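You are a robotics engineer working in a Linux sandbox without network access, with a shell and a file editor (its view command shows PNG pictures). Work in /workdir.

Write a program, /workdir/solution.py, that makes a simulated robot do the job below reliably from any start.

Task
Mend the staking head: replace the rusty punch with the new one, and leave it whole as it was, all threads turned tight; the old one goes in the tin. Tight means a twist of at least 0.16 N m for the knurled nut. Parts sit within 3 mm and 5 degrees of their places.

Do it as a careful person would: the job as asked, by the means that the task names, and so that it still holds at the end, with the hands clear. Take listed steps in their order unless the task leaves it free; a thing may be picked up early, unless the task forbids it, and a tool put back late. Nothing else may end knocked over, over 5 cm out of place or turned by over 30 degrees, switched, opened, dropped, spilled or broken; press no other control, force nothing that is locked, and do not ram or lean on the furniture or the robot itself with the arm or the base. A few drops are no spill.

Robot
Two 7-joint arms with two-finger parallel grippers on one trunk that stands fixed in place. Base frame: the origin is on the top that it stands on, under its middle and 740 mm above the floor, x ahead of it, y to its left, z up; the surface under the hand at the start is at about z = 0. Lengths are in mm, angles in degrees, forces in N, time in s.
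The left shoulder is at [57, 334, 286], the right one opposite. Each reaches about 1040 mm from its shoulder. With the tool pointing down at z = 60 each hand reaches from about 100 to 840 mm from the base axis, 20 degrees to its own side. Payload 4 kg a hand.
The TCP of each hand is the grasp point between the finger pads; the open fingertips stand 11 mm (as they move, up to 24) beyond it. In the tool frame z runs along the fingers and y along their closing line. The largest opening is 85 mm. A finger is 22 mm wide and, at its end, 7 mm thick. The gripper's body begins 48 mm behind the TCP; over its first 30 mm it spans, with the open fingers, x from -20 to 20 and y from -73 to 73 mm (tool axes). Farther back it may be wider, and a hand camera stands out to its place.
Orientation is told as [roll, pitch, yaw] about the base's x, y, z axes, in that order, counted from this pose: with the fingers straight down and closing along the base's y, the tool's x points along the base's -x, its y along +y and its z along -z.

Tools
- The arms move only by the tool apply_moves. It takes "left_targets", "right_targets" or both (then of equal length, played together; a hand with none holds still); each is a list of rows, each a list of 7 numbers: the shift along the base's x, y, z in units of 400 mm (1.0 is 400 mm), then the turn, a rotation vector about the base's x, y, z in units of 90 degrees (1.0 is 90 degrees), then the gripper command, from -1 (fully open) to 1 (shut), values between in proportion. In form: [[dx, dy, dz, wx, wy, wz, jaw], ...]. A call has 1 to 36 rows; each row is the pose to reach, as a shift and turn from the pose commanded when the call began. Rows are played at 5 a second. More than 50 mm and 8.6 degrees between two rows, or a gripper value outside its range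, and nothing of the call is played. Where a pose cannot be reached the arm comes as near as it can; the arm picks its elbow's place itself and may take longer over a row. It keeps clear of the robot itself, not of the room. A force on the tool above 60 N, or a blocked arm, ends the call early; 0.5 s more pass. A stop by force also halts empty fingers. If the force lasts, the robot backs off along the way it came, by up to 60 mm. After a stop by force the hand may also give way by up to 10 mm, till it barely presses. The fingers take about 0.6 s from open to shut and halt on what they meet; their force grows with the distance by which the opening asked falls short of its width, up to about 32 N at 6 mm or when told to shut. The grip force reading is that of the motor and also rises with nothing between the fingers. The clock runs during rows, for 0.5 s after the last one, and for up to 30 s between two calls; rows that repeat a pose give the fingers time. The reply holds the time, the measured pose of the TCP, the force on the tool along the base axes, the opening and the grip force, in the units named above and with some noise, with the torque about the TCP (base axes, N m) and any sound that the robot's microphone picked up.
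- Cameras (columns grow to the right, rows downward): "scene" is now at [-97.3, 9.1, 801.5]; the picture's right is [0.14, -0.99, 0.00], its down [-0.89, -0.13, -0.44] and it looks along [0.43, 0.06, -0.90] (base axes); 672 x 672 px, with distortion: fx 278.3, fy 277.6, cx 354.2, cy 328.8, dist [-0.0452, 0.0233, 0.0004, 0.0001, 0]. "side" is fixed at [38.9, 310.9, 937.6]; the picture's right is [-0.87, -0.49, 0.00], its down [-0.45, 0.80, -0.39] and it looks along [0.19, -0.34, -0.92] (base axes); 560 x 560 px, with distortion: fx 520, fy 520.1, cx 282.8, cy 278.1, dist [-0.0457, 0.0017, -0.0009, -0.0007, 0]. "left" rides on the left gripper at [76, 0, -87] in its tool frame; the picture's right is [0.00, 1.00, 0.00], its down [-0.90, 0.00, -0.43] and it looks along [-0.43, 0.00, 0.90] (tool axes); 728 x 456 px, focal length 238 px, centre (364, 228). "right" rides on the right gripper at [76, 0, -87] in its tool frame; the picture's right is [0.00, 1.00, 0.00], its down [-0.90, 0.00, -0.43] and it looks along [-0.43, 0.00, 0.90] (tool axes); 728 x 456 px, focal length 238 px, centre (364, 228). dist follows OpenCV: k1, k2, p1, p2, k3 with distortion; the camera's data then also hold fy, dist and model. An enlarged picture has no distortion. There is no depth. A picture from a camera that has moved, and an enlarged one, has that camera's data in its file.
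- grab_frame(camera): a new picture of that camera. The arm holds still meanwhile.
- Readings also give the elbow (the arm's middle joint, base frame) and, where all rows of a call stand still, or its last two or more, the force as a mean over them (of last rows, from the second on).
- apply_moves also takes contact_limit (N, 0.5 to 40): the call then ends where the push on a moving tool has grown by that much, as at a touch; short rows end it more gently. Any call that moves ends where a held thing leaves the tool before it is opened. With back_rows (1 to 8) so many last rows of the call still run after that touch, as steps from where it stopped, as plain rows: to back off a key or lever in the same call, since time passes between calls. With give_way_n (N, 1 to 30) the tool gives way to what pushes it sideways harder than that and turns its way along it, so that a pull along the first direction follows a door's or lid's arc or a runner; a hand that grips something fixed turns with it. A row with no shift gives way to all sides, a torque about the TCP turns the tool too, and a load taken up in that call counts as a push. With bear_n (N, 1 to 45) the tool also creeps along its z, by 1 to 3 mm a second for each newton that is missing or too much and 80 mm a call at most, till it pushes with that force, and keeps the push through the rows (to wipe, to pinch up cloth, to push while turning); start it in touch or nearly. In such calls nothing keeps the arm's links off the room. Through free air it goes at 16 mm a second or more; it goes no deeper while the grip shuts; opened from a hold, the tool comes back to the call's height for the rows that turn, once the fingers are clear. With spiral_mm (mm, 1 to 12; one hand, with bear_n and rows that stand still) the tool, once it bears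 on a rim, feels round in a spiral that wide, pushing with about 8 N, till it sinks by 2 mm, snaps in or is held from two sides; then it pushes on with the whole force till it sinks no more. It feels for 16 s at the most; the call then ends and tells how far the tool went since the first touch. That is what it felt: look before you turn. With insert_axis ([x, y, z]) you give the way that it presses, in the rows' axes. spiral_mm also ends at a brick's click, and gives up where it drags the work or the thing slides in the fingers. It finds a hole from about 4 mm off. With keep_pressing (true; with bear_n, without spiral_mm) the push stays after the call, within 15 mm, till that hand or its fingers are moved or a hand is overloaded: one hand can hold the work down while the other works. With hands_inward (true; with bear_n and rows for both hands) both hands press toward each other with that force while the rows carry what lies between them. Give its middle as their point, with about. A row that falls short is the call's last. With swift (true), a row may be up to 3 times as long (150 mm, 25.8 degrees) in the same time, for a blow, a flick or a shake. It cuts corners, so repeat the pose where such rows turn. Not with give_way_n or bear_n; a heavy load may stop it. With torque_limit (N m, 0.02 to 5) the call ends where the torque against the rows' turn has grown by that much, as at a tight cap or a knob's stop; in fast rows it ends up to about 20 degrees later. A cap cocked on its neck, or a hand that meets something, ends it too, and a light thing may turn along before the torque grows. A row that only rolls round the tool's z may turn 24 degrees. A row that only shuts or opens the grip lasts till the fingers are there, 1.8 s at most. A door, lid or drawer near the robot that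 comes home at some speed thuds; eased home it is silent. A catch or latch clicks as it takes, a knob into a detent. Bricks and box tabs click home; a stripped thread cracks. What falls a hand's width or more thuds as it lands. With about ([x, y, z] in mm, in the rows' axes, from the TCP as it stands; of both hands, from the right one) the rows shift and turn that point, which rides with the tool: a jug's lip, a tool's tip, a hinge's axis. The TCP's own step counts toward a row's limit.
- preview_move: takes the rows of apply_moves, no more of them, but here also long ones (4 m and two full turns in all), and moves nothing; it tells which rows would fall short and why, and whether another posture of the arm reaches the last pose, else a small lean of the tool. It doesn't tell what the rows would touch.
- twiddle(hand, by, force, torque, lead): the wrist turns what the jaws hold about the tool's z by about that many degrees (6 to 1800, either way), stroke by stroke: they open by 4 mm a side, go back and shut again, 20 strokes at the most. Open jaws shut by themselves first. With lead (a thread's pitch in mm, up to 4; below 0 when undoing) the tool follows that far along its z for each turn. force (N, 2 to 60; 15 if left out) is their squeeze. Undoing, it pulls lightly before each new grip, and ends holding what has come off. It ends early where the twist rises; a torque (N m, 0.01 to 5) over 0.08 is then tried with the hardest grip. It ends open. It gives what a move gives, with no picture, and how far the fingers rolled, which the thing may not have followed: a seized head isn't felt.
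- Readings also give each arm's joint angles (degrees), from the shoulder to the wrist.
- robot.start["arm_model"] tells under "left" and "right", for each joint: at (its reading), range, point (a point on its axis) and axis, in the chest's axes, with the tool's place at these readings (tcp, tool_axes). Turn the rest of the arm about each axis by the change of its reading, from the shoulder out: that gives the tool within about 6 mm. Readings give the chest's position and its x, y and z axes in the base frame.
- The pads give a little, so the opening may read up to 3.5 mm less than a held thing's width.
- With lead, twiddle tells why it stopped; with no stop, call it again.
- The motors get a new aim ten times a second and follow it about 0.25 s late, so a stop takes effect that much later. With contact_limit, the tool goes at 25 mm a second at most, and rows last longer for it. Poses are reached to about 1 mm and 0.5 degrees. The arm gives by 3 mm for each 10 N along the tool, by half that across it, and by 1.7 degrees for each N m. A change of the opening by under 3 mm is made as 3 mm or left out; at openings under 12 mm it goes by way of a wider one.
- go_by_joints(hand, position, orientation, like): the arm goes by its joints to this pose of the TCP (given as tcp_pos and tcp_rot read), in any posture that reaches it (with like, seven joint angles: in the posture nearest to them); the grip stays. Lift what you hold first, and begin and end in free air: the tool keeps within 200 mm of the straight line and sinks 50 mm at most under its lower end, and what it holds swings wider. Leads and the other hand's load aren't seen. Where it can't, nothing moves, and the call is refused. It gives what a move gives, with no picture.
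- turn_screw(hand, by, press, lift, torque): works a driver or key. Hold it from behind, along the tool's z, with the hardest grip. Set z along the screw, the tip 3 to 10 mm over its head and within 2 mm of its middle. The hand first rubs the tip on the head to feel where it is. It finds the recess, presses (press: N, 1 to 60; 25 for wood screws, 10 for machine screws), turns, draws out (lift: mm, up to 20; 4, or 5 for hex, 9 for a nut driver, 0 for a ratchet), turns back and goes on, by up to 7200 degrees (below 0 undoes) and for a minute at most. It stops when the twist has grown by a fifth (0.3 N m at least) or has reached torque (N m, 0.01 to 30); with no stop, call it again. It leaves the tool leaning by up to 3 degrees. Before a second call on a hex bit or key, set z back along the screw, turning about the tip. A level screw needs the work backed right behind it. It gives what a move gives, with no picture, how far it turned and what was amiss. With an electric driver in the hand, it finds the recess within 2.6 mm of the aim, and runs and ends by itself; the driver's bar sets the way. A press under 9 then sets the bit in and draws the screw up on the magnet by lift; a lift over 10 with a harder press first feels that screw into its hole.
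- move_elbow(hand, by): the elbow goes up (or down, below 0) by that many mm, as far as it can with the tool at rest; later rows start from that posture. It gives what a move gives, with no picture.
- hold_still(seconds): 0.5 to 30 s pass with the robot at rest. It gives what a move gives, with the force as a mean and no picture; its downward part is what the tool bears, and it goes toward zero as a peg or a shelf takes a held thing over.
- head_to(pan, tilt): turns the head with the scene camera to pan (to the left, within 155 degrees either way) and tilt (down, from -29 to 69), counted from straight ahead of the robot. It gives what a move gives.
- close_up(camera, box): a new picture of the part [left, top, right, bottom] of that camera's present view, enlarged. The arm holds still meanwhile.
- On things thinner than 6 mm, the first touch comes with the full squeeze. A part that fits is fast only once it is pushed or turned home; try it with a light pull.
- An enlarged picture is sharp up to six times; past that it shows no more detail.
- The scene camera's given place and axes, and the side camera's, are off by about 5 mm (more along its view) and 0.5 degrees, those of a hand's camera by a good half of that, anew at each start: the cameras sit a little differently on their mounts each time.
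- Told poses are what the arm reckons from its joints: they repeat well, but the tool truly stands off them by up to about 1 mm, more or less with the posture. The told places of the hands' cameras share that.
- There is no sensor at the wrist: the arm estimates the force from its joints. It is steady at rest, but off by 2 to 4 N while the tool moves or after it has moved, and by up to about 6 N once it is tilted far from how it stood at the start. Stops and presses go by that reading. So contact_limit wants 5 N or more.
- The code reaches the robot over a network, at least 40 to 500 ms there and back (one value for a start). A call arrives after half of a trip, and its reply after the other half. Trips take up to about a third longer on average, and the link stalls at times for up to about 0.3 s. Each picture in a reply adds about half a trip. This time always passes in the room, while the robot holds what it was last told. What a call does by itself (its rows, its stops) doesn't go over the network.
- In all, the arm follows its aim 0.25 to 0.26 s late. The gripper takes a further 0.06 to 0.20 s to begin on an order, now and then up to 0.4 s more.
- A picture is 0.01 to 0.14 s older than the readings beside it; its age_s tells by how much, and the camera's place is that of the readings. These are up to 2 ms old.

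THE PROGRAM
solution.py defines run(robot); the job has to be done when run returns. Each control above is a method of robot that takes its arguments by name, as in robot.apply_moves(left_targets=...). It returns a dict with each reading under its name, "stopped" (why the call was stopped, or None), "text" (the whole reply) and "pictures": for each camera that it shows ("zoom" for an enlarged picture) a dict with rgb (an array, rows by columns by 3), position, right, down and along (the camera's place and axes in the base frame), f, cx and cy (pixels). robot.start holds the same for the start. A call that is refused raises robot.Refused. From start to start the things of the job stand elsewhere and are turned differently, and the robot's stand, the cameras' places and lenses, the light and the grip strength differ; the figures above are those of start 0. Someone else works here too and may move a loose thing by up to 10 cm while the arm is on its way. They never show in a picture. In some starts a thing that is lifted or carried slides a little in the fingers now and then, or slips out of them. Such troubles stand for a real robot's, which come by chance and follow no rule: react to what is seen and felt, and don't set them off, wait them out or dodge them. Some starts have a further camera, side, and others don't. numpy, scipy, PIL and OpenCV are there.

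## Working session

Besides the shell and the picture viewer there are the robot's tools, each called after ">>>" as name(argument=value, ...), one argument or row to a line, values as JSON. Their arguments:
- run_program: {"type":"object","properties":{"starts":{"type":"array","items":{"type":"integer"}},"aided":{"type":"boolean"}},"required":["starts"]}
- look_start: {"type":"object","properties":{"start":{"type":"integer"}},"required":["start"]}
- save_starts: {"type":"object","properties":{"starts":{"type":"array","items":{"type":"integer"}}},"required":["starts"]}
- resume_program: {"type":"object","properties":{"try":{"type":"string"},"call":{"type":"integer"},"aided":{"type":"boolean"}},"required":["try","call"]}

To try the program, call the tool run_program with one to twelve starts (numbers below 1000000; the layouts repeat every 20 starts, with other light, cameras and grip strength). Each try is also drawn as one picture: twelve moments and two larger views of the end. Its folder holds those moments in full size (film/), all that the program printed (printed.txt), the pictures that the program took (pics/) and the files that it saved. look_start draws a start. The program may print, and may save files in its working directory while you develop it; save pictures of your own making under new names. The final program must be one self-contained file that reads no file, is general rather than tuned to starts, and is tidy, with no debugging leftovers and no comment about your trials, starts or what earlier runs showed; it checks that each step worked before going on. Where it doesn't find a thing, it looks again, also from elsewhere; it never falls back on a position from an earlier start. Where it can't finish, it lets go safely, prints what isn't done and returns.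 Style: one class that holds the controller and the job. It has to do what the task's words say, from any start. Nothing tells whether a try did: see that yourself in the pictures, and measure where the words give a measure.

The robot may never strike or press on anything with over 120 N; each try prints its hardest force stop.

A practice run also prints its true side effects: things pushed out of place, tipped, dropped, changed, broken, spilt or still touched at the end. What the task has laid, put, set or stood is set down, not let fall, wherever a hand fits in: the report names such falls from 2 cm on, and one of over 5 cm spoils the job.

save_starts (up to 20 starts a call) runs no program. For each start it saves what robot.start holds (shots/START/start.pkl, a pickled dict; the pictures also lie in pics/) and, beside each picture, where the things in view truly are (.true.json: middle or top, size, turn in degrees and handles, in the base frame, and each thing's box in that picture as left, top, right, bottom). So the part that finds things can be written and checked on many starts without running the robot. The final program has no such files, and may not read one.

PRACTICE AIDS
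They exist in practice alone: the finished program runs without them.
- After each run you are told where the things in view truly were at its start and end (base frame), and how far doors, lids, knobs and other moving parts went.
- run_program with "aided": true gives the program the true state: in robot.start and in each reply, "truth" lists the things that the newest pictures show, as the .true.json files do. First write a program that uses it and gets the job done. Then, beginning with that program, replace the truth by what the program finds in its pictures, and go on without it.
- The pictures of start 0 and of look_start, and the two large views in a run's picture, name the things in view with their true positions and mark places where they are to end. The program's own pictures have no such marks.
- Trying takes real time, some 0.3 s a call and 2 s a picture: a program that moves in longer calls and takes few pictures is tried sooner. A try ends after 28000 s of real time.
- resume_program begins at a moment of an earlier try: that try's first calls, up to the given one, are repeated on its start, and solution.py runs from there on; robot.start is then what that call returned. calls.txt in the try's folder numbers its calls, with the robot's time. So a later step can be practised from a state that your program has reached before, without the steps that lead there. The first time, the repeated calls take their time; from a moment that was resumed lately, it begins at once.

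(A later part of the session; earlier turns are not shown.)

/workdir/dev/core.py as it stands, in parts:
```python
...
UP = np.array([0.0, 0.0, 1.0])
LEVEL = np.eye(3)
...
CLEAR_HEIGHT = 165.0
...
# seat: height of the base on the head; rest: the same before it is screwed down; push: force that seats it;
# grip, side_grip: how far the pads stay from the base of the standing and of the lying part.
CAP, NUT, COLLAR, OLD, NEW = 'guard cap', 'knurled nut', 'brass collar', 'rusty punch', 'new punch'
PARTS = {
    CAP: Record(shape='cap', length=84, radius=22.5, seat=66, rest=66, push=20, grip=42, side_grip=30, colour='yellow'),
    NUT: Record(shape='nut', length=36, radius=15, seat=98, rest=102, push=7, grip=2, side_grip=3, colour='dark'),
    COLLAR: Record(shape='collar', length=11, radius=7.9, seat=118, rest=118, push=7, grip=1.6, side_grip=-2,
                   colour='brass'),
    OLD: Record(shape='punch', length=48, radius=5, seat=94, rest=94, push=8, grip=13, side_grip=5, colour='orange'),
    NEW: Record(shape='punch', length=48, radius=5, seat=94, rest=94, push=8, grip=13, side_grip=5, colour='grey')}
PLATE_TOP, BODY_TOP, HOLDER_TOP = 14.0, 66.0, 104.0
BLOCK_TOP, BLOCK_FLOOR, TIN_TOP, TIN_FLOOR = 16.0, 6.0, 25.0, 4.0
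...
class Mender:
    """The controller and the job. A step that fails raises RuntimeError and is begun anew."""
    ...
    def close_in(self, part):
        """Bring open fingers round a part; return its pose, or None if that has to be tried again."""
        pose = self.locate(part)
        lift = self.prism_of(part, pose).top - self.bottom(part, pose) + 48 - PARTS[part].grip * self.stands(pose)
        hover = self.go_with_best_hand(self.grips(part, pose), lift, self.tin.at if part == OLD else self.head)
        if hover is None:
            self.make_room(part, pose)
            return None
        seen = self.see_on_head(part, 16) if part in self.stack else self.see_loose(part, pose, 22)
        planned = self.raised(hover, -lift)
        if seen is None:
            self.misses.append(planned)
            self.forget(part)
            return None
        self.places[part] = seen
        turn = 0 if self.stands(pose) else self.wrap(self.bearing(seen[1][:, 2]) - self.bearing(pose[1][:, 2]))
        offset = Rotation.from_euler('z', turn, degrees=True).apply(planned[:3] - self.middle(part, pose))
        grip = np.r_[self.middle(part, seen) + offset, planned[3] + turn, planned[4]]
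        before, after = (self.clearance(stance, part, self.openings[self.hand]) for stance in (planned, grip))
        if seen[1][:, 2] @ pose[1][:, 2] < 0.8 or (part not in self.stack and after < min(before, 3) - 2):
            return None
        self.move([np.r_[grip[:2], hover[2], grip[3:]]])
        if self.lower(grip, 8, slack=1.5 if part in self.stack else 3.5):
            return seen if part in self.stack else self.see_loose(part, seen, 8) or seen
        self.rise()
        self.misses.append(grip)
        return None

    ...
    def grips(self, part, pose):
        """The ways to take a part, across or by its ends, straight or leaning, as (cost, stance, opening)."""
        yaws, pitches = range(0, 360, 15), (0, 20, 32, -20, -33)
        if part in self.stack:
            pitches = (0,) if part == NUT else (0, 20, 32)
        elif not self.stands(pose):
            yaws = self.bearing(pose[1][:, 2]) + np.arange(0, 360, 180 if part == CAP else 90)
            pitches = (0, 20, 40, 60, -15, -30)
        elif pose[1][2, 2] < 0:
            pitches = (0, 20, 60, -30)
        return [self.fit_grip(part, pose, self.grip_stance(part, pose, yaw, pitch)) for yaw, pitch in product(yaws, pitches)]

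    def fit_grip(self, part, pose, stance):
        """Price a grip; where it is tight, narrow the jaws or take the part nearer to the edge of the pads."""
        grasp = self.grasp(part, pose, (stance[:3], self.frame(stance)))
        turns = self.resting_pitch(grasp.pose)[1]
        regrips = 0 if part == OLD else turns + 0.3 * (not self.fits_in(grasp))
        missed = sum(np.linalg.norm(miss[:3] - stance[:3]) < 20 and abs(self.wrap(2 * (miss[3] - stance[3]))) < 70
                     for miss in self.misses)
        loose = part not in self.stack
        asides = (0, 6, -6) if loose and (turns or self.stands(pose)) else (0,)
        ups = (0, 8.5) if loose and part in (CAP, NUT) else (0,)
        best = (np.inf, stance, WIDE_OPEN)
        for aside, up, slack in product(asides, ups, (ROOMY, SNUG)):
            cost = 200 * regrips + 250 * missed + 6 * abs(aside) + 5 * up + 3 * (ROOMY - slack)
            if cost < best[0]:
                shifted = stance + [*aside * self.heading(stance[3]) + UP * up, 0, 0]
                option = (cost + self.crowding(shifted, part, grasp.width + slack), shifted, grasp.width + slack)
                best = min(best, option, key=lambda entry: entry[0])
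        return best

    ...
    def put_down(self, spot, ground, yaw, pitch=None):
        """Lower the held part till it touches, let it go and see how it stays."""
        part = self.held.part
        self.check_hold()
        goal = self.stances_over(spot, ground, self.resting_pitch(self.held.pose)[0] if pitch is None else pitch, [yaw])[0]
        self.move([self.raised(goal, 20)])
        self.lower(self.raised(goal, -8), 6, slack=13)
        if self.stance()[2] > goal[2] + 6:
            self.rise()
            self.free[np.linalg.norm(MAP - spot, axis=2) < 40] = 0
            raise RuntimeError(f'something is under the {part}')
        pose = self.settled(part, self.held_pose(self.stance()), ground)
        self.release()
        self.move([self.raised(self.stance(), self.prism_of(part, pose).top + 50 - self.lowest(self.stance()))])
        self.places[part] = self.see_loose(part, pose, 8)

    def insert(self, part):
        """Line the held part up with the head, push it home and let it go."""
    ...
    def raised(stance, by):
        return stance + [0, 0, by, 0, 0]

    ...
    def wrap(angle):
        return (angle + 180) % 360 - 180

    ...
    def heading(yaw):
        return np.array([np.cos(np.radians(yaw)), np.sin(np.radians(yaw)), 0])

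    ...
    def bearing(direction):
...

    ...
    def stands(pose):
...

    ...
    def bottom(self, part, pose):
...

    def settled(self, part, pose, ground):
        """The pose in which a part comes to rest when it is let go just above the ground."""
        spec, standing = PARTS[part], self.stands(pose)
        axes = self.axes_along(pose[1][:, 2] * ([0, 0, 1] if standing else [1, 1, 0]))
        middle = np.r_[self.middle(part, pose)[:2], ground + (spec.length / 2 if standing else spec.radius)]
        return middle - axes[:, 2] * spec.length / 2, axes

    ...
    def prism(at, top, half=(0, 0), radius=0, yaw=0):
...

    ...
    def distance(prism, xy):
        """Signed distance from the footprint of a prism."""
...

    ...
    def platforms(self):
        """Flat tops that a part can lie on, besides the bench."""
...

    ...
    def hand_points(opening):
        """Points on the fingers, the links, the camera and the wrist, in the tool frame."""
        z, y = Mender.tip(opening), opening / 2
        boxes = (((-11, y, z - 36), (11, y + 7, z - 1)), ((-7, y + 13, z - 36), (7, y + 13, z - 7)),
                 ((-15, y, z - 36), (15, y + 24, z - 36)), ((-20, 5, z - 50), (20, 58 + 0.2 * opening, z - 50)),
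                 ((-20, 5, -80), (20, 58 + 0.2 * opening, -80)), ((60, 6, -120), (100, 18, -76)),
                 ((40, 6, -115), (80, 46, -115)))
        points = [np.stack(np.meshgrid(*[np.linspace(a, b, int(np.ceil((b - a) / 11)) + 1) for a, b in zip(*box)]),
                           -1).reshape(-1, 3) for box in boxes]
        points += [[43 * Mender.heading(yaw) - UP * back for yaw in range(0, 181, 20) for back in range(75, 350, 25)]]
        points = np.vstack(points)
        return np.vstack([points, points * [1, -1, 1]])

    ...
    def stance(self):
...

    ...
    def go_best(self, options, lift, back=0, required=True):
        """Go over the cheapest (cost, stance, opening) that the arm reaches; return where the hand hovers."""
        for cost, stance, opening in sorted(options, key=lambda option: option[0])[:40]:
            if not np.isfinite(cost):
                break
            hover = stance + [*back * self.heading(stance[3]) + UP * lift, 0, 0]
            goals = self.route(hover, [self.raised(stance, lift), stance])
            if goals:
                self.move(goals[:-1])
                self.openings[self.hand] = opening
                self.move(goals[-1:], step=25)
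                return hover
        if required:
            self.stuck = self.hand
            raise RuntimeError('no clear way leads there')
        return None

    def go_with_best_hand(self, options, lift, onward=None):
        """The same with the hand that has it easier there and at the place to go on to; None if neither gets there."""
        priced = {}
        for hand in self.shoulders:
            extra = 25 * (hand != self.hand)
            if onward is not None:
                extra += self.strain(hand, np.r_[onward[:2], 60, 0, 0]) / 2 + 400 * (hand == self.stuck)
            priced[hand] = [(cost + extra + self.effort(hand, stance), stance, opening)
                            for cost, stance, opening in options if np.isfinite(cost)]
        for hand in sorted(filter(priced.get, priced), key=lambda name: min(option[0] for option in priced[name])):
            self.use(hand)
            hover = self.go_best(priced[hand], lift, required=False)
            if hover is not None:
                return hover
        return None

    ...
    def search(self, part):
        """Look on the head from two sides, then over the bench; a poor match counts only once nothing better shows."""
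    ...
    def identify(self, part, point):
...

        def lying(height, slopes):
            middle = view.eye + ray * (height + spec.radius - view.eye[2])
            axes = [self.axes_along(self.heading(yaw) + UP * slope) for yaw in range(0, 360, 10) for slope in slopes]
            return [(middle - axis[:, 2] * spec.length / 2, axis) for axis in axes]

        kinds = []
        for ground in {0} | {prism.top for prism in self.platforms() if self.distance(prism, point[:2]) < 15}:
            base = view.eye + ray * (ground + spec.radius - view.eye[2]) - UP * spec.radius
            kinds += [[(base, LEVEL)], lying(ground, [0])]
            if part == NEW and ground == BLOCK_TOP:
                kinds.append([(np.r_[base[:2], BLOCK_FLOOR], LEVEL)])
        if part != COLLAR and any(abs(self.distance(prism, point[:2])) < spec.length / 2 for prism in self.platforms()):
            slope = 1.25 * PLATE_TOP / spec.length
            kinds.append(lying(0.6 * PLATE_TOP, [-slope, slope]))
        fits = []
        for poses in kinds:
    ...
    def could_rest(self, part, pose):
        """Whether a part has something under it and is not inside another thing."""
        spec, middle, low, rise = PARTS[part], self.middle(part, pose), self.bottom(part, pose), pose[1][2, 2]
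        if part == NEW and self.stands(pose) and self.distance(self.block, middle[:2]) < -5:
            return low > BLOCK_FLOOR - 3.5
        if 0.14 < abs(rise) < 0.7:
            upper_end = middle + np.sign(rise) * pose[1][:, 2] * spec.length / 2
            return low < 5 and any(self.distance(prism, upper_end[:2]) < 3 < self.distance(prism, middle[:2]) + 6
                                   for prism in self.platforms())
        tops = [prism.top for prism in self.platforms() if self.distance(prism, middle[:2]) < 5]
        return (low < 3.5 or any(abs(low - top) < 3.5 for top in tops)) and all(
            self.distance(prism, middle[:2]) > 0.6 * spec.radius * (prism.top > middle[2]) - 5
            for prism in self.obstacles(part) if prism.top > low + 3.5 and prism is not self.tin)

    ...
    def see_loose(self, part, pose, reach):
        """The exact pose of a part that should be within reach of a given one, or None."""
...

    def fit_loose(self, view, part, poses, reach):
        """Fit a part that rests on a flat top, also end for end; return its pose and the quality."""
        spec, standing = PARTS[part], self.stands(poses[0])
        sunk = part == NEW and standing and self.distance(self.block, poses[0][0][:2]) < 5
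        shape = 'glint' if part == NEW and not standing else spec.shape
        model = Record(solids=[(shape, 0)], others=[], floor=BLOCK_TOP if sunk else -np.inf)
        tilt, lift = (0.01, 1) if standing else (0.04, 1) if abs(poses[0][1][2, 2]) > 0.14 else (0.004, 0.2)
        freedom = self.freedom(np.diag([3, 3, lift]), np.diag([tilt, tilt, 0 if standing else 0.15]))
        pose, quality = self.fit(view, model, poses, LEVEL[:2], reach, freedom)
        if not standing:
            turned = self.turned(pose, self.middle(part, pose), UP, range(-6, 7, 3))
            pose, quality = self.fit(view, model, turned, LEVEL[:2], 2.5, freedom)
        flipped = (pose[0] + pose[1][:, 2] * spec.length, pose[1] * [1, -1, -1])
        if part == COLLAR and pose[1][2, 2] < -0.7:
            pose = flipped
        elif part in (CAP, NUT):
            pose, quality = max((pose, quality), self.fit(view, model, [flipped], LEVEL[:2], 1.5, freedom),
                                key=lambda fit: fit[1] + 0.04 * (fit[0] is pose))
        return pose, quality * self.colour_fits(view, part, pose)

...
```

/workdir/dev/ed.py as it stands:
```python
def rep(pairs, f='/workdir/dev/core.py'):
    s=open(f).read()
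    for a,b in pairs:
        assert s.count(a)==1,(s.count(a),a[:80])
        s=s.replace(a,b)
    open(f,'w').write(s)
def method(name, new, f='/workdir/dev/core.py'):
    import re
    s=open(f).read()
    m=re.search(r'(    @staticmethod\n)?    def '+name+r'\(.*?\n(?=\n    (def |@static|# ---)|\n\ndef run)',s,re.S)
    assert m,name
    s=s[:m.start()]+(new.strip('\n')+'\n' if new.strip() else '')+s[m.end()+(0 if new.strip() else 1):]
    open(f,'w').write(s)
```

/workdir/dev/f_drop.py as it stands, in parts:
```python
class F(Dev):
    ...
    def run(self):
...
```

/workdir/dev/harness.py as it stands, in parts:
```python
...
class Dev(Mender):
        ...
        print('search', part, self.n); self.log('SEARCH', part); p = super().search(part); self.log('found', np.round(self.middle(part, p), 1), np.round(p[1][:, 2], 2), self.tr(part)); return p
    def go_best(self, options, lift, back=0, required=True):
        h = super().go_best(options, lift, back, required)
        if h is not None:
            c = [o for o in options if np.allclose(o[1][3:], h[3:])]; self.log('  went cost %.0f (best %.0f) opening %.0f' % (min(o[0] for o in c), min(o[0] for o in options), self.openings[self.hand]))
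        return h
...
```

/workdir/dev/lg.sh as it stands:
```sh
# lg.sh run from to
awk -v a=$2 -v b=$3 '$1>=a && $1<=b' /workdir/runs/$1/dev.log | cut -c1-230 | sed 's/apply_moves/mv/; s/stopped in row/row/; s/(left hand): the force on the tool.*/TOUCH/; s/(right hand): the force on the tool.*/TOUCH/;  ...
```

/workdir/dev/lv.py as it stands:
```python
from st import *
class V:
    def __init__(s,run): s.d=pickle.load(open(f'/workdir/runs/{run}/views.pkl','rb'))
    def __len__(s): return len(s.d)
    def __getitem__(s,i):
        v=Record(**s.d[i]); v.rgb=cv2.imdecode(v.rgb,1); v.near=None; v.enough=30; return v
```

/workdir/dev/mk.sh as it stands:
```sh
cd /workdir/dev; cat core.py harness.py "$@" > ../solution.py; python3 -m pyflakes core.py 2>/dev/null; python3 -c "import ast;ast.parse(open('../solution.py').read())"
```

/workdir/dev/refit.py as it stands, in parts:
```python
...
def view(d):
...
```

View /tmp/m.png

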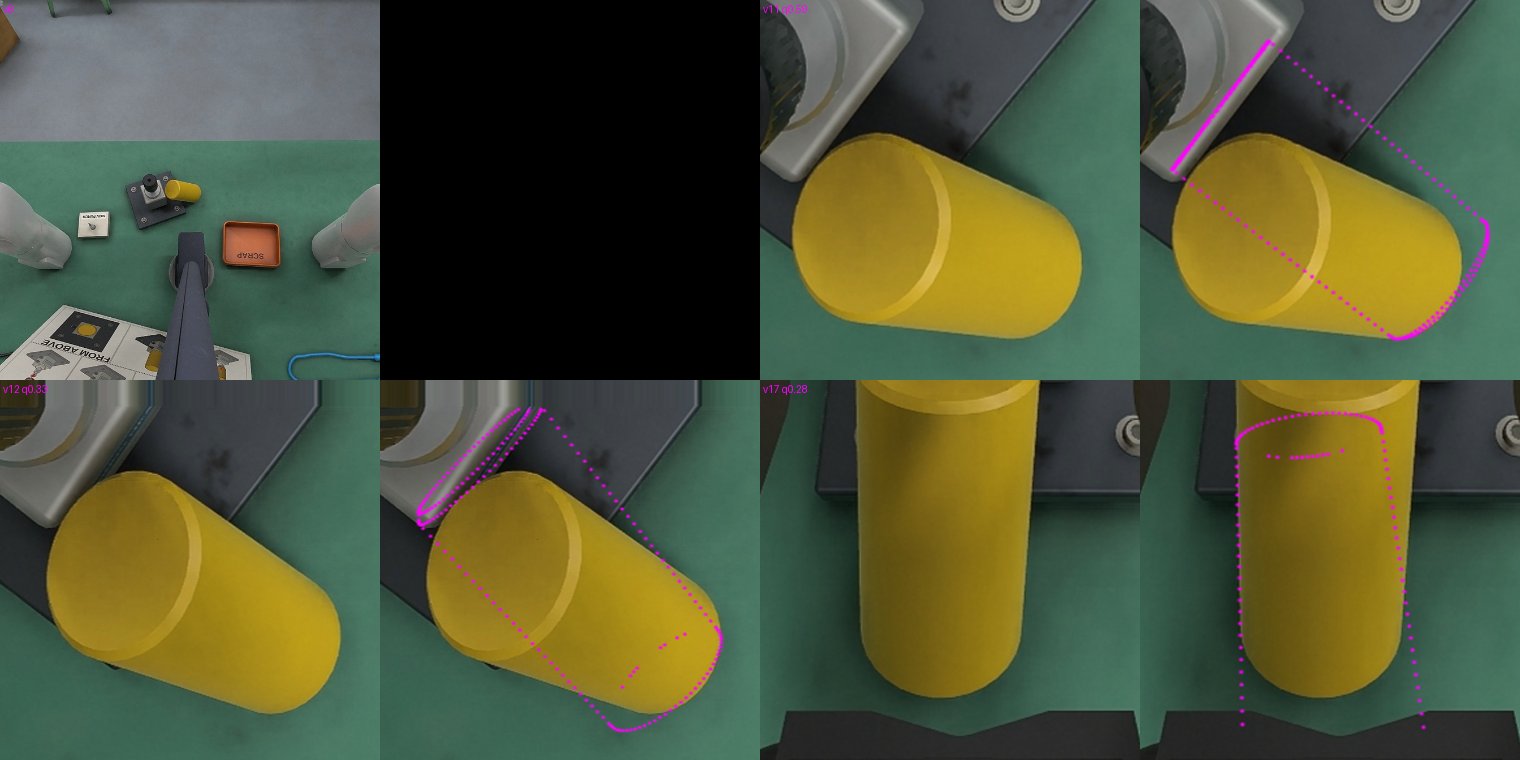

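```bash
cd /workdir; cat > dev/drops.py <<'EOF'
import glob,re,numpy as np,ast
for f in sorted(glob.glob('/workdir/runs/0*/dev.log')):
    L=open(f,errors='ignore').read().split('\n'); run=f.split('/')[-2]
    if int(run[:3])<18: continue
    for i,l in enumerate(L):
        m=re.search(r'RAISED the (.*) left the fingers',l)
        if not m: continue
        inj=any('INJECT' in x for x in L[max(i-4,0):i])
        hs=[x for x in L[max(i-3,0):i+1] if 'hold_still' in x]
        if not hs: continue
        at=ast.literal_eval(re.search(r'hold_still (\[.*?\])',hs[-1]).group(1))
        t=None
        for x in L[i:i+60]:
            if 'sightings' in x or ' found ' in x:
                q=re.search(r'\((\[[^\]]*\]), ([-0-9.]+), ([-0-9]+)\)',x)
                if q: t=(ast.literal_eval(q.group(1)),int(q.group(3))); break
        print(run,'inj' if inj else 'NAT',m.group(1)[:9],np.round(at[:3]).astype(int).tolist(),t and (np.int32(t[0]).tolist(),t[1]),t and int(np.hypot(t[0][0]-at[0],t[0][1]-at[1])))
EOF
python3 dev/drops.py | grep NAT; python3 dev/drops.py | grep inj | awk '{print $3,$NF}' | sort | awk '{a[$1]=a[$1]" "$2} END{for(k in a) print k,a[k]}'
```

```text
018_start0 NAT knurled n [218, 64, 190] None None
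018_start0 NAT knurled n [145, -76, 191] None None
019_start7 NAT guard cap [323, 88, 123] ([327, 83, 23], 90) 6
019_start7 NAT guard cap [236, -70, 216] ([243, -88, 23], 90) 19
019_start7 NAT guard cap [315, 6, 218] ([328, -15, 42], 0) 24
020_start8 NAT rusty pun [194, 141, 200] ([188, 104, 5], 90) 37
024_start23 NAT knurled n [316, 204, 189] ([956, -146, -725], 90) 729
024_start36 NAT knurled n [310, 159, 183] ([319, 230, 15], 90) 71
024_start36 NAT knurled n [162, 87, 191] ([301, 22, 15], 90) 152
024_start37 NAT rusty pun [196, -62, 201] ([233, -76, 5], 90) 39
026_start40 NAT brass col [215, 61, 191] ([105, 132, 6], 180) 130
026_start40 NAT knurled n [318, -97, 192] ([397, -182, 18], 180) 116
026_start45 NAT new punch [140, 33, 202] ([98, 72, 5], 90) 57
026_start48 NAT knurled n [310, -149, 190] ([290, -147, 18], 0) 19
026_start48 NAT brass col [305, -131, 190] ([282, -103, 6], 0) 35
026_start51 NAT knurled n [230, 240, 172] ([241, 239, 15], 90) 11
027_start72 NAT guard cap [326, -146, 227] ([428, -61, 22], 89) 132
027_start72 NAT knurled n [323, 136, 190] ([375, 122, 15], 90) 53
guard  115 151 58 70 71 74 76 77 9
new  115 116 187 189 35 37 40 44 49 61 73 73 96
knurled  108 185 19 196 28 39 59 70
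rusty  120 248 46 46 55 80 95
brass  14 16 19 27 30 34 44 52 61 69 71 95 97
```

```bash
cd /workdir; sh dev/lg.sh 028_start68 184 270 | cut -c1-210 | grep -v "  fit" | awk '/preview/{n++; if(n>3 && n%6) next} {print}' | tail -42
```

```text
207 t410 l mv [29.0,-61.6,81.6,-60.1,39.8] w 56.0 F [1.2,1.0,-0.8]   
208 t412 l mv [28.1,-61.5,57.8,-59.7,39.9] w 56.0 F [1.1,-0.1,0.6] {'cl': 8}  ["left hand out of reach,approached as far as the arm can: row 8 (row 8: the arm would meet the robot's body; short 
209 t414 l mv [28.4,-61.4,189.4,-59.7,39.7] w 56.0 F [2.0,0.8,0.9]   
210 t414 l preview hort: row 6,7,8 (row 6: joint 6,7 at its end (1 is at the shoulder); short by 50.0 mm and 139.0 degrees; another posture of the arm reaches the last pose)
211 t414 l preview hort: row 6,7,8 (row 6: joint 6,7 at its end (1 is at the shoulder); short by 48.0 mm and 159.0 degrees; another posture of the arm reaches the last pose)
214 t416 l mv [27.5,-61.4,380.4,-59.9,0.1] w 56.0 F [-1.1,0.6,-0.1]   
215 t422 l go_by_joints [379.9,470.5,379.9,-156.2,-0.1] w 56.0 F [1.7,-0.3,-1.5] {'position': [380,470,380.0],'orientation': [0,-156.38565239495074],'like': [-23.0,5.0,0,88.0,0,88.0,0.0]}  
217 t422 l preview hort: row 7,8,9 (row 7: joint 6,7 at its end (1 is at the shoulder); short by 64.0 mm and 28.0 degrees; another posture of the arm reaches the last pose)
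222 t422 r MAKE ROOM new punch
223 t422 r SEARCH new punch
226 t430 r mv [270.3,-3.4,204.0,-120.1,0.0] w 70.1 F [0.9,0.9,-0.2]   
227 t431 r mv [272.2,-4.0,204.3,-120.2,0.2] w 70.1 F [1.1,0.8,0.1]   
227 t431 r   went cost 0 (best 0) opening 70
230 t436 r mv [271.4,-3.1,204.3,-29.7,0.1] w 70.1 F [-0.5,1.2,0.7]   
231 t436 r mv [272.0,-2.5,203.5,-29.8,0.1] w 70.1 F [-0.5,1.2,0.9]   
231 t436 r   went cost 9 (best 9) opening 70
232 t436 r sightings v41 new punch [[12.0,-58.0,0.0],[170,-176.0,16.0],[344.0,8.0,14.0],[30,-48.0,0.0]] ([22.0,-51.0,5.0],120,90)
234 t442 r mv [80.5,-58.3,204.3,-150.5,-0.2] w 70.1 F [0.5,1.7,0.4]   
235 t443 r mv [79.9,-57.6,204.1,-149.9,0.1] w 70.1 F [0.6,0.6,0.4]   
235 t443 r   went cost 51 (best 51) opening 70
238 t446 r mv [170.8,-177.1,203.5,-119.9,-0.1] w 70.1 F [-0.2,0.9,-0.4]   
239 t447 r mv [170.3,-175.5,204.5,-119.9,0.1] w 70.1 F [0.3,1.6,0.0]   
239 t447 r   went cost 3 (best 3) opening 70
242 t452 r mv [343.6,7.7,204.3,-179.9,24.9] w 70.1 F [0.3,-0.5,-1.3]   
243 t453 r mv [343.4,7.3,204.5,-179.8,24.9] w 70.1 F [0.3,-0.4,-1.5]   
243 t453 r   went cost 36 (best 36) opening 70
246 t461 r mv [80.3,-48.0,205.4,-30,25.0] w 70.1 F [-0.2,0.7,0.7]   
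247 t462 r mv [80.3,-48.0,204.2,-30.2,25.1] w 70.1 F [-0.1,0,1.1]   
247 t462 r   went cost 65 (best 65) opening 70
250 t467 r mv [167.7,-174.2,204.7,-120.2,0.2] w 70.1 F [0.7,1.3,0.5]   
251 t468 r mv [167.0,-174.6,203.5,-120,0.1] w 70.1 F [0.3,0.8,0.7]   
251 t468 r   went cost 3 (best 3) opening 70
254 t473 r mv [332.0,-3.1,204.6,179.9,24.5] w 70.1 F [-0.1,-0.2,0.4]   
255 t474 r mv [330.7,-2.8,206.0,-179.8,25.1] w 70.1 F [0.7,0.6,-0.6]   
255 t474 r   went cost 26 (best 26) opening 70
256 t474 r sightings v49 new punch [[286.0,114.0,0.0],[286.0,-128.0,0.0],[306.0,-118.0,0.0],[386.0,-216.0,0.0]] ([22.0,-51.0,5.0],120,90)
259 t474 r found [ 21.8 -50.4   5. ] [0.87 0.49 0.  ] ([22.0,-51.0,5.0],120,90)
261 t481 r mv [380.1,-470.6,379.2,156.5,0.0] w 70.1 F [-0.7,0.5,0.4]   
262 t483 r go_by_joints [380.1,-470.3,379.6,156.5,0.1] w 70.1 F [-0.6,1.4,0.5] {'position': [380,-470,380.0],'orientation': [0,156.35559559287668],'like': [23.0,5.0,0,88.0,0,88.0,0.0]}  
263 t483 l preview hort: row 7,8,9,10 (row 7: joint 6,7 at its end (1 is at the shoulder); short by 62.0 mm and 27.0 degrees; another posture of the arm reaches the last pose)
268 t483 r MAKE ROOM new punch
269 t483 r SEARCH new punch
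```

```bash
cd /workdir/dev; cat > /tmp/e.py <<'EOF'
import sys; sys.path.insert(0,'/workdir/dev')
from ed import *
rep([
("""        points += [[43 * Mender.heading(yaw) - UP * back for yaw in range(0, 181, 20) for back in range(75, 350, 25)]]
""","""        backs = [*range(75, 150, 9), *range(150, 350, 25)]
        points += [[44 * Mender.heading(yaw) - UP * back for yaw in range(0, 181, 15) for back in backs]]
"""),
("""        missed = sum(np.linalg.norm(miss[:3] - stance[:3]) < 20 and abs(self.wrap(2 * (miss[3] - stance[3]))) < 70
                     for miss in self.misses)
""","""        missed = sum(int(abs(self.wrap(2 * (miss[3] - stance[3]))) < 70) + (np.abs(self.wrap(miss - stance)[3:]).max() < 12)
                     for miss in self.misses if np.linalg.norm(miss[:3] - stance[:3]) < 20)
"""),
("200 * regrips + 250 * missed", "200 * regrips + 150 * missed"),
("""        hover = self.go_with_best_hand(self.grips(part, pose), lift, self.tin.at if part == OLD else self.head)
""","""        hover = self.go_with_best_hand(self.grips(part, pose), lift, self.tin.at if part == OLD else self.head,
                                       CLEAR_HEIGHT - self.bottom(part, pose))
"""),
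('''    def go_best(self, options, lift, back=0, required=True):
        """Go over the cheapest (cost, stance, opening) that the arm reaches; return where the hand hovers."""
''','''    def go_best(self, options, lift, back=0, way_out=0, required=True):
        """Go over the cheapest (cost, stance, opening) that the arm reaches and can rise from; return where it hovers."""
'''),
("[self.raised(stance, lift), stance])", "[self.raised(stance, lift), stance, self.raised(stance, way_out)])"),
("def go_with_best_hand(self, options, lift, onward=None):","def go_with_best_hand(self, options, lift, onward=None, way_out=0):"),
("self.go_best(priced[hand], lift, required=False)","self.go_best(priced[hand], lift, way_out=way_out, required=False)"),
("""        elif not self.stands(pose):
            yaws = self.bearing(pose[1][:, 2]) + np.arange(0, 360, 180 if part == CAP else 90)
""","""        elif not self.stands(pose) or self.leans(pose):
            yaws = self.bearing(pose[1][:, 2]) + np.arange(0, 360, 180 if part == CAP or self.leans(pose) else 90)
"""),
("""    @staticmethod
    def axes_along""","""    @staticmethod
    def leans(pose):
        return 0.14 < abs(pose[1][2, 2]) < 0.97

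    @staticmethod
    def axes_along"""),
("""        def lying(height, slopes):
            middle = view.eye + ray * (height + spec.radius - view.eye[2])
            axes = [self.axes_along(self.heading(yaw) + UP * slope) for yaw in range(0, 360, 10) for slope in slopes]
            return [(middle - axis[:, 2] * spec.length / 2, axis) for axis in axes]

        kinds = []
        for ground in {0} | {prism.top for prism in self.platforms() if self.distance(prism, point[:2]) < 15}:
            base = view.eye + ray * (ground + spec.radius - view.eye[2]) - UP * spec.radius
            kinds += [[(base, LEVEL)], lying(ground, [0])]
            if part == NEW and ground == BLOCK_TOP:
                kinds.append([(np.r_[base[:2], BLOCK_FLOOR], LEVEL)])
        if part != COLLAR and any(abs(self.distance(prism, point[:2])) < spec.length / 2 for prism in self.platforms()):
            slope = 1.25 * PLATE_TOP / spec.length
            kinds.append(lying(0.6 * PLATE_TOP, [-slope, slope]))
""","""        def lying(ground, slope):
            height = ground + (spec.radius + slope * spec.length / 2) / np.hypot(1, slope)
            middle = view.eye + ray * (height - view.eye[2])
            axes = [self.axes_along(self.heading(yaw) + UP * rise) for yaw in range(0, 360, 10) for rise in {slope, -slope}]
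            return [(middle - axis[:, 2] * spec.length / 2, axis) for axis in axes]

        kinds = []
        for ground in {0} | {prism.top for prism in self.platforms() if self.distance(prism, point[:2]) < 15}:
            base = view.eye + ray * (ground + spec.radius - view.eye[2]) - UP * spec.radius
            kinds += [[(base, LEVEL)], lying(ground, 0)]
            if part == NEW and ground == BLOCK_TOP:
                kinds.append([(np.r_[base[:2], BLOCK_FLOOR], LEVEL)])
        if any(abs(self.distance(prism, point[:2])) < spec.length / 2 for prism in self.platforms()):
            kinds += [lying(0, slope) for slope in spec.slopes]
"""),
("        if 0.14 < abs(rise) < 0.7:\n","        if self.leans(pose) and abs(rise) < 0.85:\n"),
("""        spec, standing = PARTS[part], self.stands(poses[0])
        sunk =""","""        spec, leaning = PARTS[part], self.leans(poses[0])
        standing = self.stands(poses[0]) and not leaning
        sunk ="""),
("(0.01, 1) if standing else (0.04, 1) if abs(poses[0][1][2, 2]) > 0.14 else (0.004, 0.2)","(0.01, 1) if standing else (0.06, 1.5) if leaning else (0.004, 0.2)"),
("""# grip, side_grip: how far the pads stay from the base of the standing and of the lying part.
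""","""# grip, side_grip: how far the pads stay from the base of the standing and of the lying part;
# slopes: how steeply it may come to lean on an edge when it falls.
"""),
("""    CAP: Record(shape='cap', length=84, radius=22.5, seat=66, rest=66, push=20, grip=42, side_grip=30, colour='yellow'),
    NUT: Record(shape='nut', length=36, radius=15, seat=98, rest=102, push=7, grip=2, side_grip=3, colour='dark'),
    COLLAR: Record(shape='collar', length=11, radius=7.9, seat=118, rest=118, push=7, grip=1.6, side_grip=-2,
                   colour='brass'),
    OLD: Record(shape='punch', length=48, radius=5, seat=94, rest=94, push=8, grip=13, side_grip=5, colour='orange'),
    NEW: Record(shape='punch', length=48, radius=5, seat=94, rest=94, push=8, grip=13, side_grip=5, colour='grey')}
""","""    CAP: Record(shape='cap', colour='yellow', length=84, radius=22.5, seat=66, rest=66, push=20,
                grip=42, side_grip=30, slopes=(0.2, 0.6, 1.2, 3)),
    NUT: Record(shape='nut', colour='dark', length=36, radius=15, seat=98, rest=102, push=7,
                grip=2, side_grip=3, slopes=(0.5, 1, 2)),
    COLLAR: Record(shape='collar', colour='brass', length=11, radius=7.9, seat=118, rest=118, push=7,
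                   grip=1.6, side_grip=-2, slopes=()),
    OLD: Record(shape='punch', colour='orange', length=48, radius=5, seat=94, rest=94, push=8,
                grip=13, side_grip=5, slopes=(0.36, 0.8))}
PARTS[NEW] = Record(**{**vars(PARTS[OLD]), 'colour': 'grey'})
"""),
])
s=open('/workdir/dev/harness.py').read()
s=s.replace("def go_best(self, options, lift, back=0, required=True):\n        h = super().go_best(options, lift, back, required)","def go_best(self, options, lift, back=0, way_out=0, required=True):\n        h = super().go_best(options, lift, back, way_out, required)")
open('/workdir/dev/harness.py','w').write(s)
EOF
python3 /tmp/e.py; timeout 570 python3 idt.py 028_start91 028_start64 028_start76 028_start80 028_start78 028_start85 2>&1 | cut -c1-300
```

```text
028_start91 guard cap TRUE ['v11 0.99 e1', 'v12 1.01 e1', 'v14 1.01 e1', 'v16 0.99 e1', 'v27 1.00 e1', 'v28 1.00 e1', 'v29 1.00 e1', 'v49 1.03 e1', 'v52 1.01 e1', 'v54 0.84 e1'] MISSED [] FALSE ['v13 0.33', 'v51 0.15', 'v44 -0.09', 'v45 -0.09']
028_start64 knurled nut TRUE ['v88 0.73 e1'] MISSED [] FALSE []
028_start64 rusty punch TRUE ['v26 0.66 e0', 'v27 0.65 e0'] MISSED [] FALSE []
028_start64 new punch TRUE ['v34 0.60 e5', 'v36 0.60 e4', 'v59 0.69 e1', 'v61 0.78 e1'] MISSED [] FALSE ['v37 0.41', 'v40 0.40', 'v52 0.28', 'v35 0.25']
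028_start76 brass collar TRUE ['v53 0.90 e1'] MISSED [] FALSE []
028_start76 new punch TRUE ['v26 0.61 e1', 'v27 0.42 e8', 'v28 0.63 e1'] MISSED [] FALSE ['v29 0.26']
028_start80 brass collar TRUE ['v51 0.72 e1'] MISSED [] FALSE []
028_start80 rusty punch TRUE ['v23 0.65 e1', 'v24 0.67 e1'] MISSED [] FALSE []
028_start80 new punch TRUE ['v34 0.75 e1'] MISSED [] FALSE []
028_start78 knurled nut TRUE ['v14 0.72 e1'] MISSED [] FALSE []
028_start78 new punch TRUE ['v36 0.59 e1', 'v38 0.67 e2'] MISSED [] FALSE ['v37 -0.09']
028_start85 guard cap TRUE ['v11 0.87 e1'] MISSED [] FALSE []
028_start85 rusty punch TRUE ['v30 0.84 e0'] MISSED [] FALSE []
```

```bash
cd /workdir; sh dev/lg.sh 028_start64 120 132 | cut -c1-170 | grep -v "went cost"; sh dev/lg.sh 028_start64 195 262 | cut -c1-170 | grep -v "preview\|n 36\|n 72\|n 1 reach 26" | grep -v "w 70" | head -48
```

```text
120 t274 l mv [193.1,116.6,202.1,-99.5,50.1] w 9.7 F [-3.0,0.9,-2.1]   
121 t276 l mv [192.3,119.6,67.5,-100,50.0] w 9.7 F [-3.8,1.7,0.5]   
122 t276 l   fit v20 ['punch'] n 1 reach 0.3 at [197.1,148.2,42.8] axis [-0.13,-0.75,0.64] moved [0.2,0.6,0.0] q 0.53 0.2s
122 t276 l   fit v20 ['punch'] n 13 reach 8 at [196.8,147.4,38.5] axis [-0.12,-0.7,0.71] moved [-0.1,-0.2,0.7] q 0.70 0.3s
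122 t276 l hold rusty punch [-4.   0.  39.9] pitch 4.8 SLID ([194.0,130,56.0],25.0,45)
123 t278 l mv [191.7,116.8,55.9,-99.8,50.0] w 9.7 F [-3.8,1.4,-1.4]   
124 t281 l mv [192.5,116.5,35.2,-100.4,49.8] w 9.7 F [-2.7,1.6,-1.4] {'cl': 6} row 15 TOUCH
125 t283 l mv [192.5,116.4,35.2,-100.4,49.8] w 29.7 F [-2.8,1.8,-1.5]   
126 t284 l mv [192.3,117.0,124.8,-100.4,49.6] w 29.7 F [-2.9,1.9,-2.2]   
127 t284 l   fit v21 ['punch'] n 1 reach 8 at [197.8,121.3,4.0] axis [0,0,1.0] moved [3.3,-6.0,-0.0] q 0.29 0.2s
129 t290 l mv [194.4,127.1,203.8,120.3,0.3] w 29.7 F [-0.2,1.0,-1.0]   
130 t291 l mv [193.2,127.7,203.7,120.2,-0.1] w 69.5 F [-0.7,0.8,-0.6]   
131 t291 l SEARCH rusty punch
195 t396 l   went cost 19 (best 19) opening 70
196 t396 l   fit v38 ['glint'] n 5 reach 2.5 at [171.0,-295.8,5.0] axis [0.2,0.98,0.0] moved [2.5,-0.7,0.0] q 0.38 0.1s
196 t396 l   fit v38 ['glint'] n 5 reach 2.5 at [178.0,-240.2,21.0] axis [-0.01,-1.0,0.0] moved [-2.5,0.2,-0.0] q 0.30 0.1s
199 t401 l   went cost 1 (best 1) opening 70
200 t401 l sightings v39 new punch [[174.0,-235.0,16.0],[219.0,-241.0,16.0],[166.0,-292.0,16.0],[213.0,-295.0,16.0]] ([151.0,-49.0,14.0],-25.0,66)
201 t401 l   fit v40 ['glint'] n 5 reach 2.5 at [168.8,-231.0,5.0] axis [-0.21,-0.98,0.0] moved [-2.5,0.7,-0.0] q 0.42 0.1s
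201 t401 l   fit v40 ['glint'] n 5 reach 2.5 at [172.9,-228.4,21.0] axis [-0.21,-0.98,-0.0] moved [-2.1,0.5,0.0] q 0.44 0.1s
201 t401 l   fit v40 ['glint'] n 5 reach 2.5 at [173.1,-231.8,21.7] axis [-0.3,-0.89,-0.35] moved [-2.5,0.9,0.0] q 0.41 0.1s
201 t401 l found [151.9 -47.2  12.6] [-0.11 -0.94  0.31] ([151.0,-49.0,14.0],-25.0,66)
204 t409 l mv [151.5,-51.0,99.5,83.4,-30.2] w 17.6 F [-1.7,-0.3,0.0]   
204 t409 l   went cost 397 (best 397) opening 18
205 t409 l   fit v41 ['glint'] n 1 reach 22 at [129.5,-16.7,5.2] axis [-0.1,-0.94,0.32] moved [-25.0,7.8,-0.0] q 0.27 0.2s
205 t409 l   fit v41 ['glint'] n 5 reach 2.5 at [125.1,-16.5,5.0] axis [0,-0.95,0.32] moved [-6.8,0.6,-0.2] q 0.33 0.1s
205 t409 l SEARCH new punch
206 t412 l mv [151.3,-50.5,190.2,83.5,-29.9] w 17.6 F [-3.4,0.8,-0.3]   
208 t416 l mv [380.1,470.1,380.3,-156.2,-0.1] w 17.6 F [-0.9,0,0.8]   
211 t423 l mv [136.4,-117.0,204.3,89.6,-0.2] w 17.6 F [-1.3,1.7,-0.5]   
212 t425 l   went cost 1 (best 1) opening 70
213 t425 l   fit v43 ['holder'] n 1 reach 8 at [136.3,-116.8,1.0] axis [0,0,1.0] moved [-0.2,-0.3,1.0] q 0.76 0.2s
213 t425 l   fit v43 ['punch'] n 9 reach 0.5 at [135.7,-117.4,104.3] axis [0,0,1.0] moved [-0.6,-0.6,9.4] q 0.19 0.1s
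216 t431 l   went cost 8 (best 8) opening 70
217 t431 l   fit v44 ['holder'] n 1 reach 8 at [136.6,-116.4,1.0] axis [0,0,1.0] moved [0.3,0.4,1.0] q 0.79 0.2s
217 t431 l   fit v44 ['punch'] n 9 reach 0.5 at [137.0,-115.5,96.0] axis [0,0,1.0] moved [0.4,0.9,1.0] q 0.15 0.1s
217 t431 l sightings v42 new punch [[154.0,-44.0,0.0],[200,-270,16.0],[151.0,-63.0,14.0],[161.0,-157.0,14.0]] ([151.0,-49.0,14.0],-25.0,66)
220 t435 l   went cost 30 (best 30) opening 70
221 t435 l   fit v45 ['glint'] n 5 reach 2.5 at [155.0,-22.7,5.0] axis [-0.21,-0.98,-0.0] moved [-0.6,-0.5,-0.0] q 0.51 0.1s
221 t435 l   fit v45 ['glint'] n 5 reach 2.5 at [156.7,-23.5,19.0] axis [-0.15,-0.99,0.0] moved [-2.5,0.5,0.0] q 0.50 0.1s
221 t435 l   fit v45 ['glint'] n 5 reach 2.5 at [154.2,-26.3,5.1] axis [-0.1,-0.94,0.34] moved [0,-0.1,-0.2] q 0.56 0.1s
224 t442 l   went cost 19 (best 19) opening 70
225 t442 l   fit v46 ['glint'] n 5 reach 2.5 at [171.3,-295.8,5.0] axis [0.2,0.98,-0.0] moved [2.4,-0.6,0.0] q 0.38 0.1s
225 t442 l   fit v46 ['glint'] n 5 reach 2.5 at [172.5,-296.3,21.0] axis [0.2,0.98,-0.0] moved [2.4,-0.6,-0.0] q 0.37 0.1s
228 t447 l   went cost 5 (best 5) opening 70
229 t447 l   fit v47 ['glint'] n 5 reach 2.5 at [155.2,-21.3,5.0] axis [-0.2,-0.98,0.0] moved [-2.4,0.6,-0.0] q 0.54 0.1s
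229 t447 l   fit v47 ['glint'] n 5 reach 2.5 at [158.3,-23.9,19.0] axis [-0.2,-0.98,-0.0] moved [-2.1,0.5,-0.0] q 0.49 0.1s
229 t447 l   fit v47 ['glint'] n 5 reach 2.5 at [154.2,-25.6,4.9] axis [-0.08,-0.92,0.37] moved [0.6,0.1,-0.1] q 0.60 0.1s
232 t454 l   went cost 14 (best 14) opening 70
233 t454 l   fit v48 ['glint'] n 5 reach 2.5 at [163.2,-192.2,5.0] axis [0.5,0.87,0.0] moved [1.9,-1.8,0.0] q 0.51 0.1s
233 t454 l   fit v48 ['glint'] n 5 reach 2.5 at [164.1,-192.8,19.0] axis [0.5,0.87,-0.0] moved [0.5,-4.1,-0.0] q 0.49 0.1s
233 t454 l   fit v48 ['glint'] n 5 reach 2.5 at [182.2,-159.8,5.0] axis [-0.46,-0.82,0.34] moved [-2.0,1.3,-0.1] q 0.51 0.1s
236 t460 l   went cost 19 (best 19) opening 70
237 t460 l   fit v49 ['glint'] n 5 reach 2.5 at [171.1,-296.2,5.0] axis [0.2,0.98,0.0] moved [2.5,-0.7,-0.0] q 0.38 0.1s
237 t460 l   fit v49 ['glint'] n 5 reach 2.5 at [173.2,-287.7,21.0] axis [0.21,0.98,0.0] moved [2.1,-0.6,0.0] q 0.34 0.1s
240 t465 l   went cost 1 (best 1) opening 70
241 t465 l sightings v50 new punch [[174.0,-235.0,16.0],[219.0,-241.0,16.0],[166.0,-292.0,16.0],[213.0,-294.0,16.0]] ([151.0,-49.0,14.0],-25.0,66)
242 t465 l   fit v51 ['glint'] n 5 reach 2.5 at [164.1,-233.8,5.0] axis [1.0,-0.03,-0.0] moved [-0.2,-2.4,0.0] q 0.38 0.1s
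242 t465 l   fit v51 ['glint'] n 5 reach 2.5 at [172.9,-228.5,21.0] axis [-0.21,-0.98,-0.0] moved [-2.1,0.5,-0.0] q 0.43 0.1s
242 t465 l   fit v51 ['glint'] n 5 reach 2.5 at [173.0,-232.1,21.7] axis [-0.29,-0.89,-0.36] moved [-2.6,0.9,0.0] q 0.42 0.1s
243 t465 l   fit v52 ['glint'] n 5 reach 2.5 at [230.2,-240,5.0] axis [-0.13,-0.99,-0.0] moved [-2.4,3.5,-0.0] q 0.40 0.1s
```

```bash
cd /workdir; sh dev/lg.sh 028_start76 253 312 | cut -c1-170 | grep -v "preview\|n 36\|n 72\|holder" | grep -v "w 70\|w 69" | head -50
```

```text
253 t464 r SEARCH brass collar
256 t470 r mv [140.5,111.5,203.6,-89.8,0.1] w 31.9 F [-1.2,0.6,-0.7]   
257 t472 r   went cost 1 (best 1) opening 70
258 t472 r   fit v51 ['collar'] n 9 reach 0.5 at [141.3,111.9,127.8] axis [0,0,1.0] moved [0.6,0.3,8.7] q 0.18 0.1s
261 t477 r   went cost 8 (best 8) opening 70
262 t477 r   fit v52 ['collar'] n 9 reach 0.5 at [140.6,111.7,124.7] axis [0,1.0] moved [-0.4,0.2,5.5] q 0.18 0.1s
262 t477 r sightings v50 brass collar [[124.0,73.0,14.0],[312.0,158.0,0.0],[202.0,-39.0,16.0],[221.0,-12.0,16.0]] ([123.0,72.0,20.0],-65.0,180)
265 t484 r   went cost 31 (best 31) opening 70
266 t484 r   fit v53 ['collar'] n 1 reach 16.75 at [125.8,70.9,0.8] axis [0,0,1.0] moved [-1.6,0.3,0.8] q 0.59 0.2s
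266 t484 r   fit v53 ['collar'] n 5 reach 2.5 at [145.6,92.9,7.9] axis [-0.81,-0.59,0.0] moved [-2.6,3.2,-0.0] q 0.42 0.1s
266 t484 r   fit v53 ['collar'] n 1 reach 16.75 at [122.8,72.6,14.5] axis [0,0,1.0] moved [-1.1,0,0.5] q 0.78 0.0s
266 t484 r   fit v53 ['collar'] n 5 reach 2.5 at [140.7,94.7,21.9] axis [-0.76,-0.65,-0.0] moved [-0.4,0.5,-0.0] q 0.44 0.1s
266 t484 r found [122.8  72.7  20. ] [0. 0. 1.] ([123.0,72.0,20.0],-65.0,180)
269 t492 r mv [120.7,67.0,97.2,-104.8,-0.2] w 35.0 F [-1.4,-0.9,-0.2]   
269 t492 r   went cost 313 (best 313) opening 35
270 t492 r   fit v54 ['collar'] n 1 reach 22 at [122.6,72.1,13.6] axis [0,0,1.0] moved [-0.1,-0.5,-0.9] q 0.38 0.2s
270 t492 r SEARCH brass collar
271 t494 r mv [120.9,67.4,189.4,-104.9,0.0] w 35.0 F [-1.6,0.1,-0.9]   
273 t498 r mv [380.2,-470.8,379.9,156.4,0.1] w 35.0 F [-0.5,1.9,-0.2]   
276 t504 r mv [140.3,112.1,203.7,-90,0.0] w 35.0 F [-2.0,-0.4,0.8]   
277 t505 r   went cost 1 (best 1) opening 70
278 t505 r   fit v56 ['collar'] n 9 reach 0.5 at [140,112.3,118.6] axis [0,0,1.0] moved [-0.8,0.5,-0.6] q 0.17 0.1s
281 t511 r   went cost 8 (best 8) opening 70
282 t511 r   fit v57 ['collar'] n 9 reach 0.5 at [140.7,111.3,123.3] axis [0,0,1.0] moved [-0.5,0.1,4.1] q 0.18 0.1s
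282 t511 r sightings v55 brass collar [[124.0,73.0,14.0],[314.0,158.0,0.0],[202.0,-39.0,16.0],[221.0,-16.0,16.0]] ([123.0,72.0,20.0],-65.0,180)
285 t518 r   went cost 31 (best 31) opening 70
286 t518 r   fit v58 ['collar'] n 1 reach 16.75 at [126.0,70.8,0.5] axis [0,0,1.0] moved [-1.4,0.1,0.5] q 0.63 0.2s
286 t518 r   fit v58 ['collar'] n 5 reach 2.5 at [136.6,86.3,7.9] axis [0.79,0.61,0.0] moved [0.6,-0.5,0.0] q 0.41 0.1s
286 t518 r   fit v58 ['collar'] n 1 reach 16.75 at [122.8,72.3,14.3] axis [0,0,1.0] moved [-1.1,-0.3,0.3] q 0.83 0.0s
286 t518 r   fit v58 ['collar'] n 5 reach 2.5 at [140.7,94.4,21.9] axis [-0.76,-0.65,-0.0] moved [-0.4,0.3,-0.0] q 0.43 0.1s
286 t518 r found [122.8  72.3  19.8] [ 0. -0.  1.] ([123.0,72.0,20.0],-65.0,180)
289 t527 r mv [117.5,69.9,97.2,-150.1,0.2] w 23.9 F [-1.4,-0.4,0.4]   
289 t527 r   went cost 460 (best 460) opening 24
290 t527 r   fit v59 ['collar'] n 1 reach 22 at [136.2,55.5,14.3] axis [0,0,1.0] moved [13.5,-16.9,-0.1] q 0.19 0.2s
290 t527 r SEARCH brass collar
291 t529 r mv [117.8,69.0,189.0,-150.1,0.3] w 23.9 F [-0.9,-0.5,-0.5]   
293 t533 r mv [379.3,-470.4,380.2,156.8,-0.1] w 23.9 F [-0.8,1.1,-0.3]   
294 t535 r go_by_joints [380,-470.6,379.8,156.3,-0.1] w 23.9 F [-2.8,1.8,1.2] {'position': [380,-470,380.0],'orientation': [0,156.36404561883108],'like': [23.0,5.0,0,88.0
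297 t541 r mv [140.5,112.4,203.8,-89.9,-0.1] w 23.9 F [-1.3,0,1.3]   
298 t542 r   went cost 1 (best 1) opening 70
299 t542 r   fit v61 ['collar'] n 9 reach 0.5 at [140.7,111.1,131.0] axis [0,1.0] moved [-0.2,-0.4,11.7] q 0.18 0.1s
302 t548 r   went cost 8 (best 8) opening 70
303 t548 r   fit v62 ['collar'] n 9 reach 0.5 at [141.4,111.0,123.5] axis [0,0,1.0] moved [0.5,-0.3,4.5] q 0.19 0.1s
303 t548 r sightings v60 brass collar [[124.0,73.0,14.0],[314.0,158.0,0.0],[202.0,-39.0,16.0],[221.0,-12.0,16.0]] ([123.0,72.0,20.0],-65.0,180)
306 t554 r   went cost 31 (best 31) opening 70
307 t554 r   fit v63 ['collar'] n 1 reach 16.75 at [126.0,70.7,0.7] axis [0,0,1.0] moved [-1.5,0.1,0.7] q 0.61 0.2s
307 t554 r   fit v63 ['collar'] n 5 reach 2.5 at [145.8,92.5,7.9] axis [-0.8,-0.6,-0.0] moved [0.7,-0.4,0.0] q 0.42 0.1s
307 t554 r   fit v63 ['collar'] n 1 reach 16.75 at [122.8,72.4,14.5] axis [0,0,1.0] moved [-1.0,-0.3,0.5] q 0.80 0.1s
307 t554 r   fit v63 ['collar'] n 5 reach 2.5 at [140.7,94.5,21.9] axis [-0.76,-0.65,-0.0] moved [-2.9,3.1,0.0] q 0.42 0.1s
307 t554 r found [122.8  72.4  20. ] [0. 0. 1.] ([123.0,72.0,20.0],-65.0,180)
```

```bash
cd /workdir/dev; cat > /tmp/e.py <<'EOF'
import sys; sys.path.insert(0,'/workdir/dev')
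from ed import *
rep([
("        spec, standing = PARTS[part], self.stands(pose)\n        axes = self.axes_along(pose[1][:, 2] * ([0, 0, 1]","        spec, standing = PARTS[part], self.stands(pose) and not self.leans(pose)\n        axes = self.axes_along(pose[1][:, 2] * ([0, 0, 1]"),
("        self.places[part] = self.see_loose(part, pose, 8)\n","        self.places[part] = self.see_loose(part, pose, 16)\n"),
])
EOF
python3 /tmp/e.py; cd ..; sh dev/mk.sh f_drop.py
```

```text
(no output)
```

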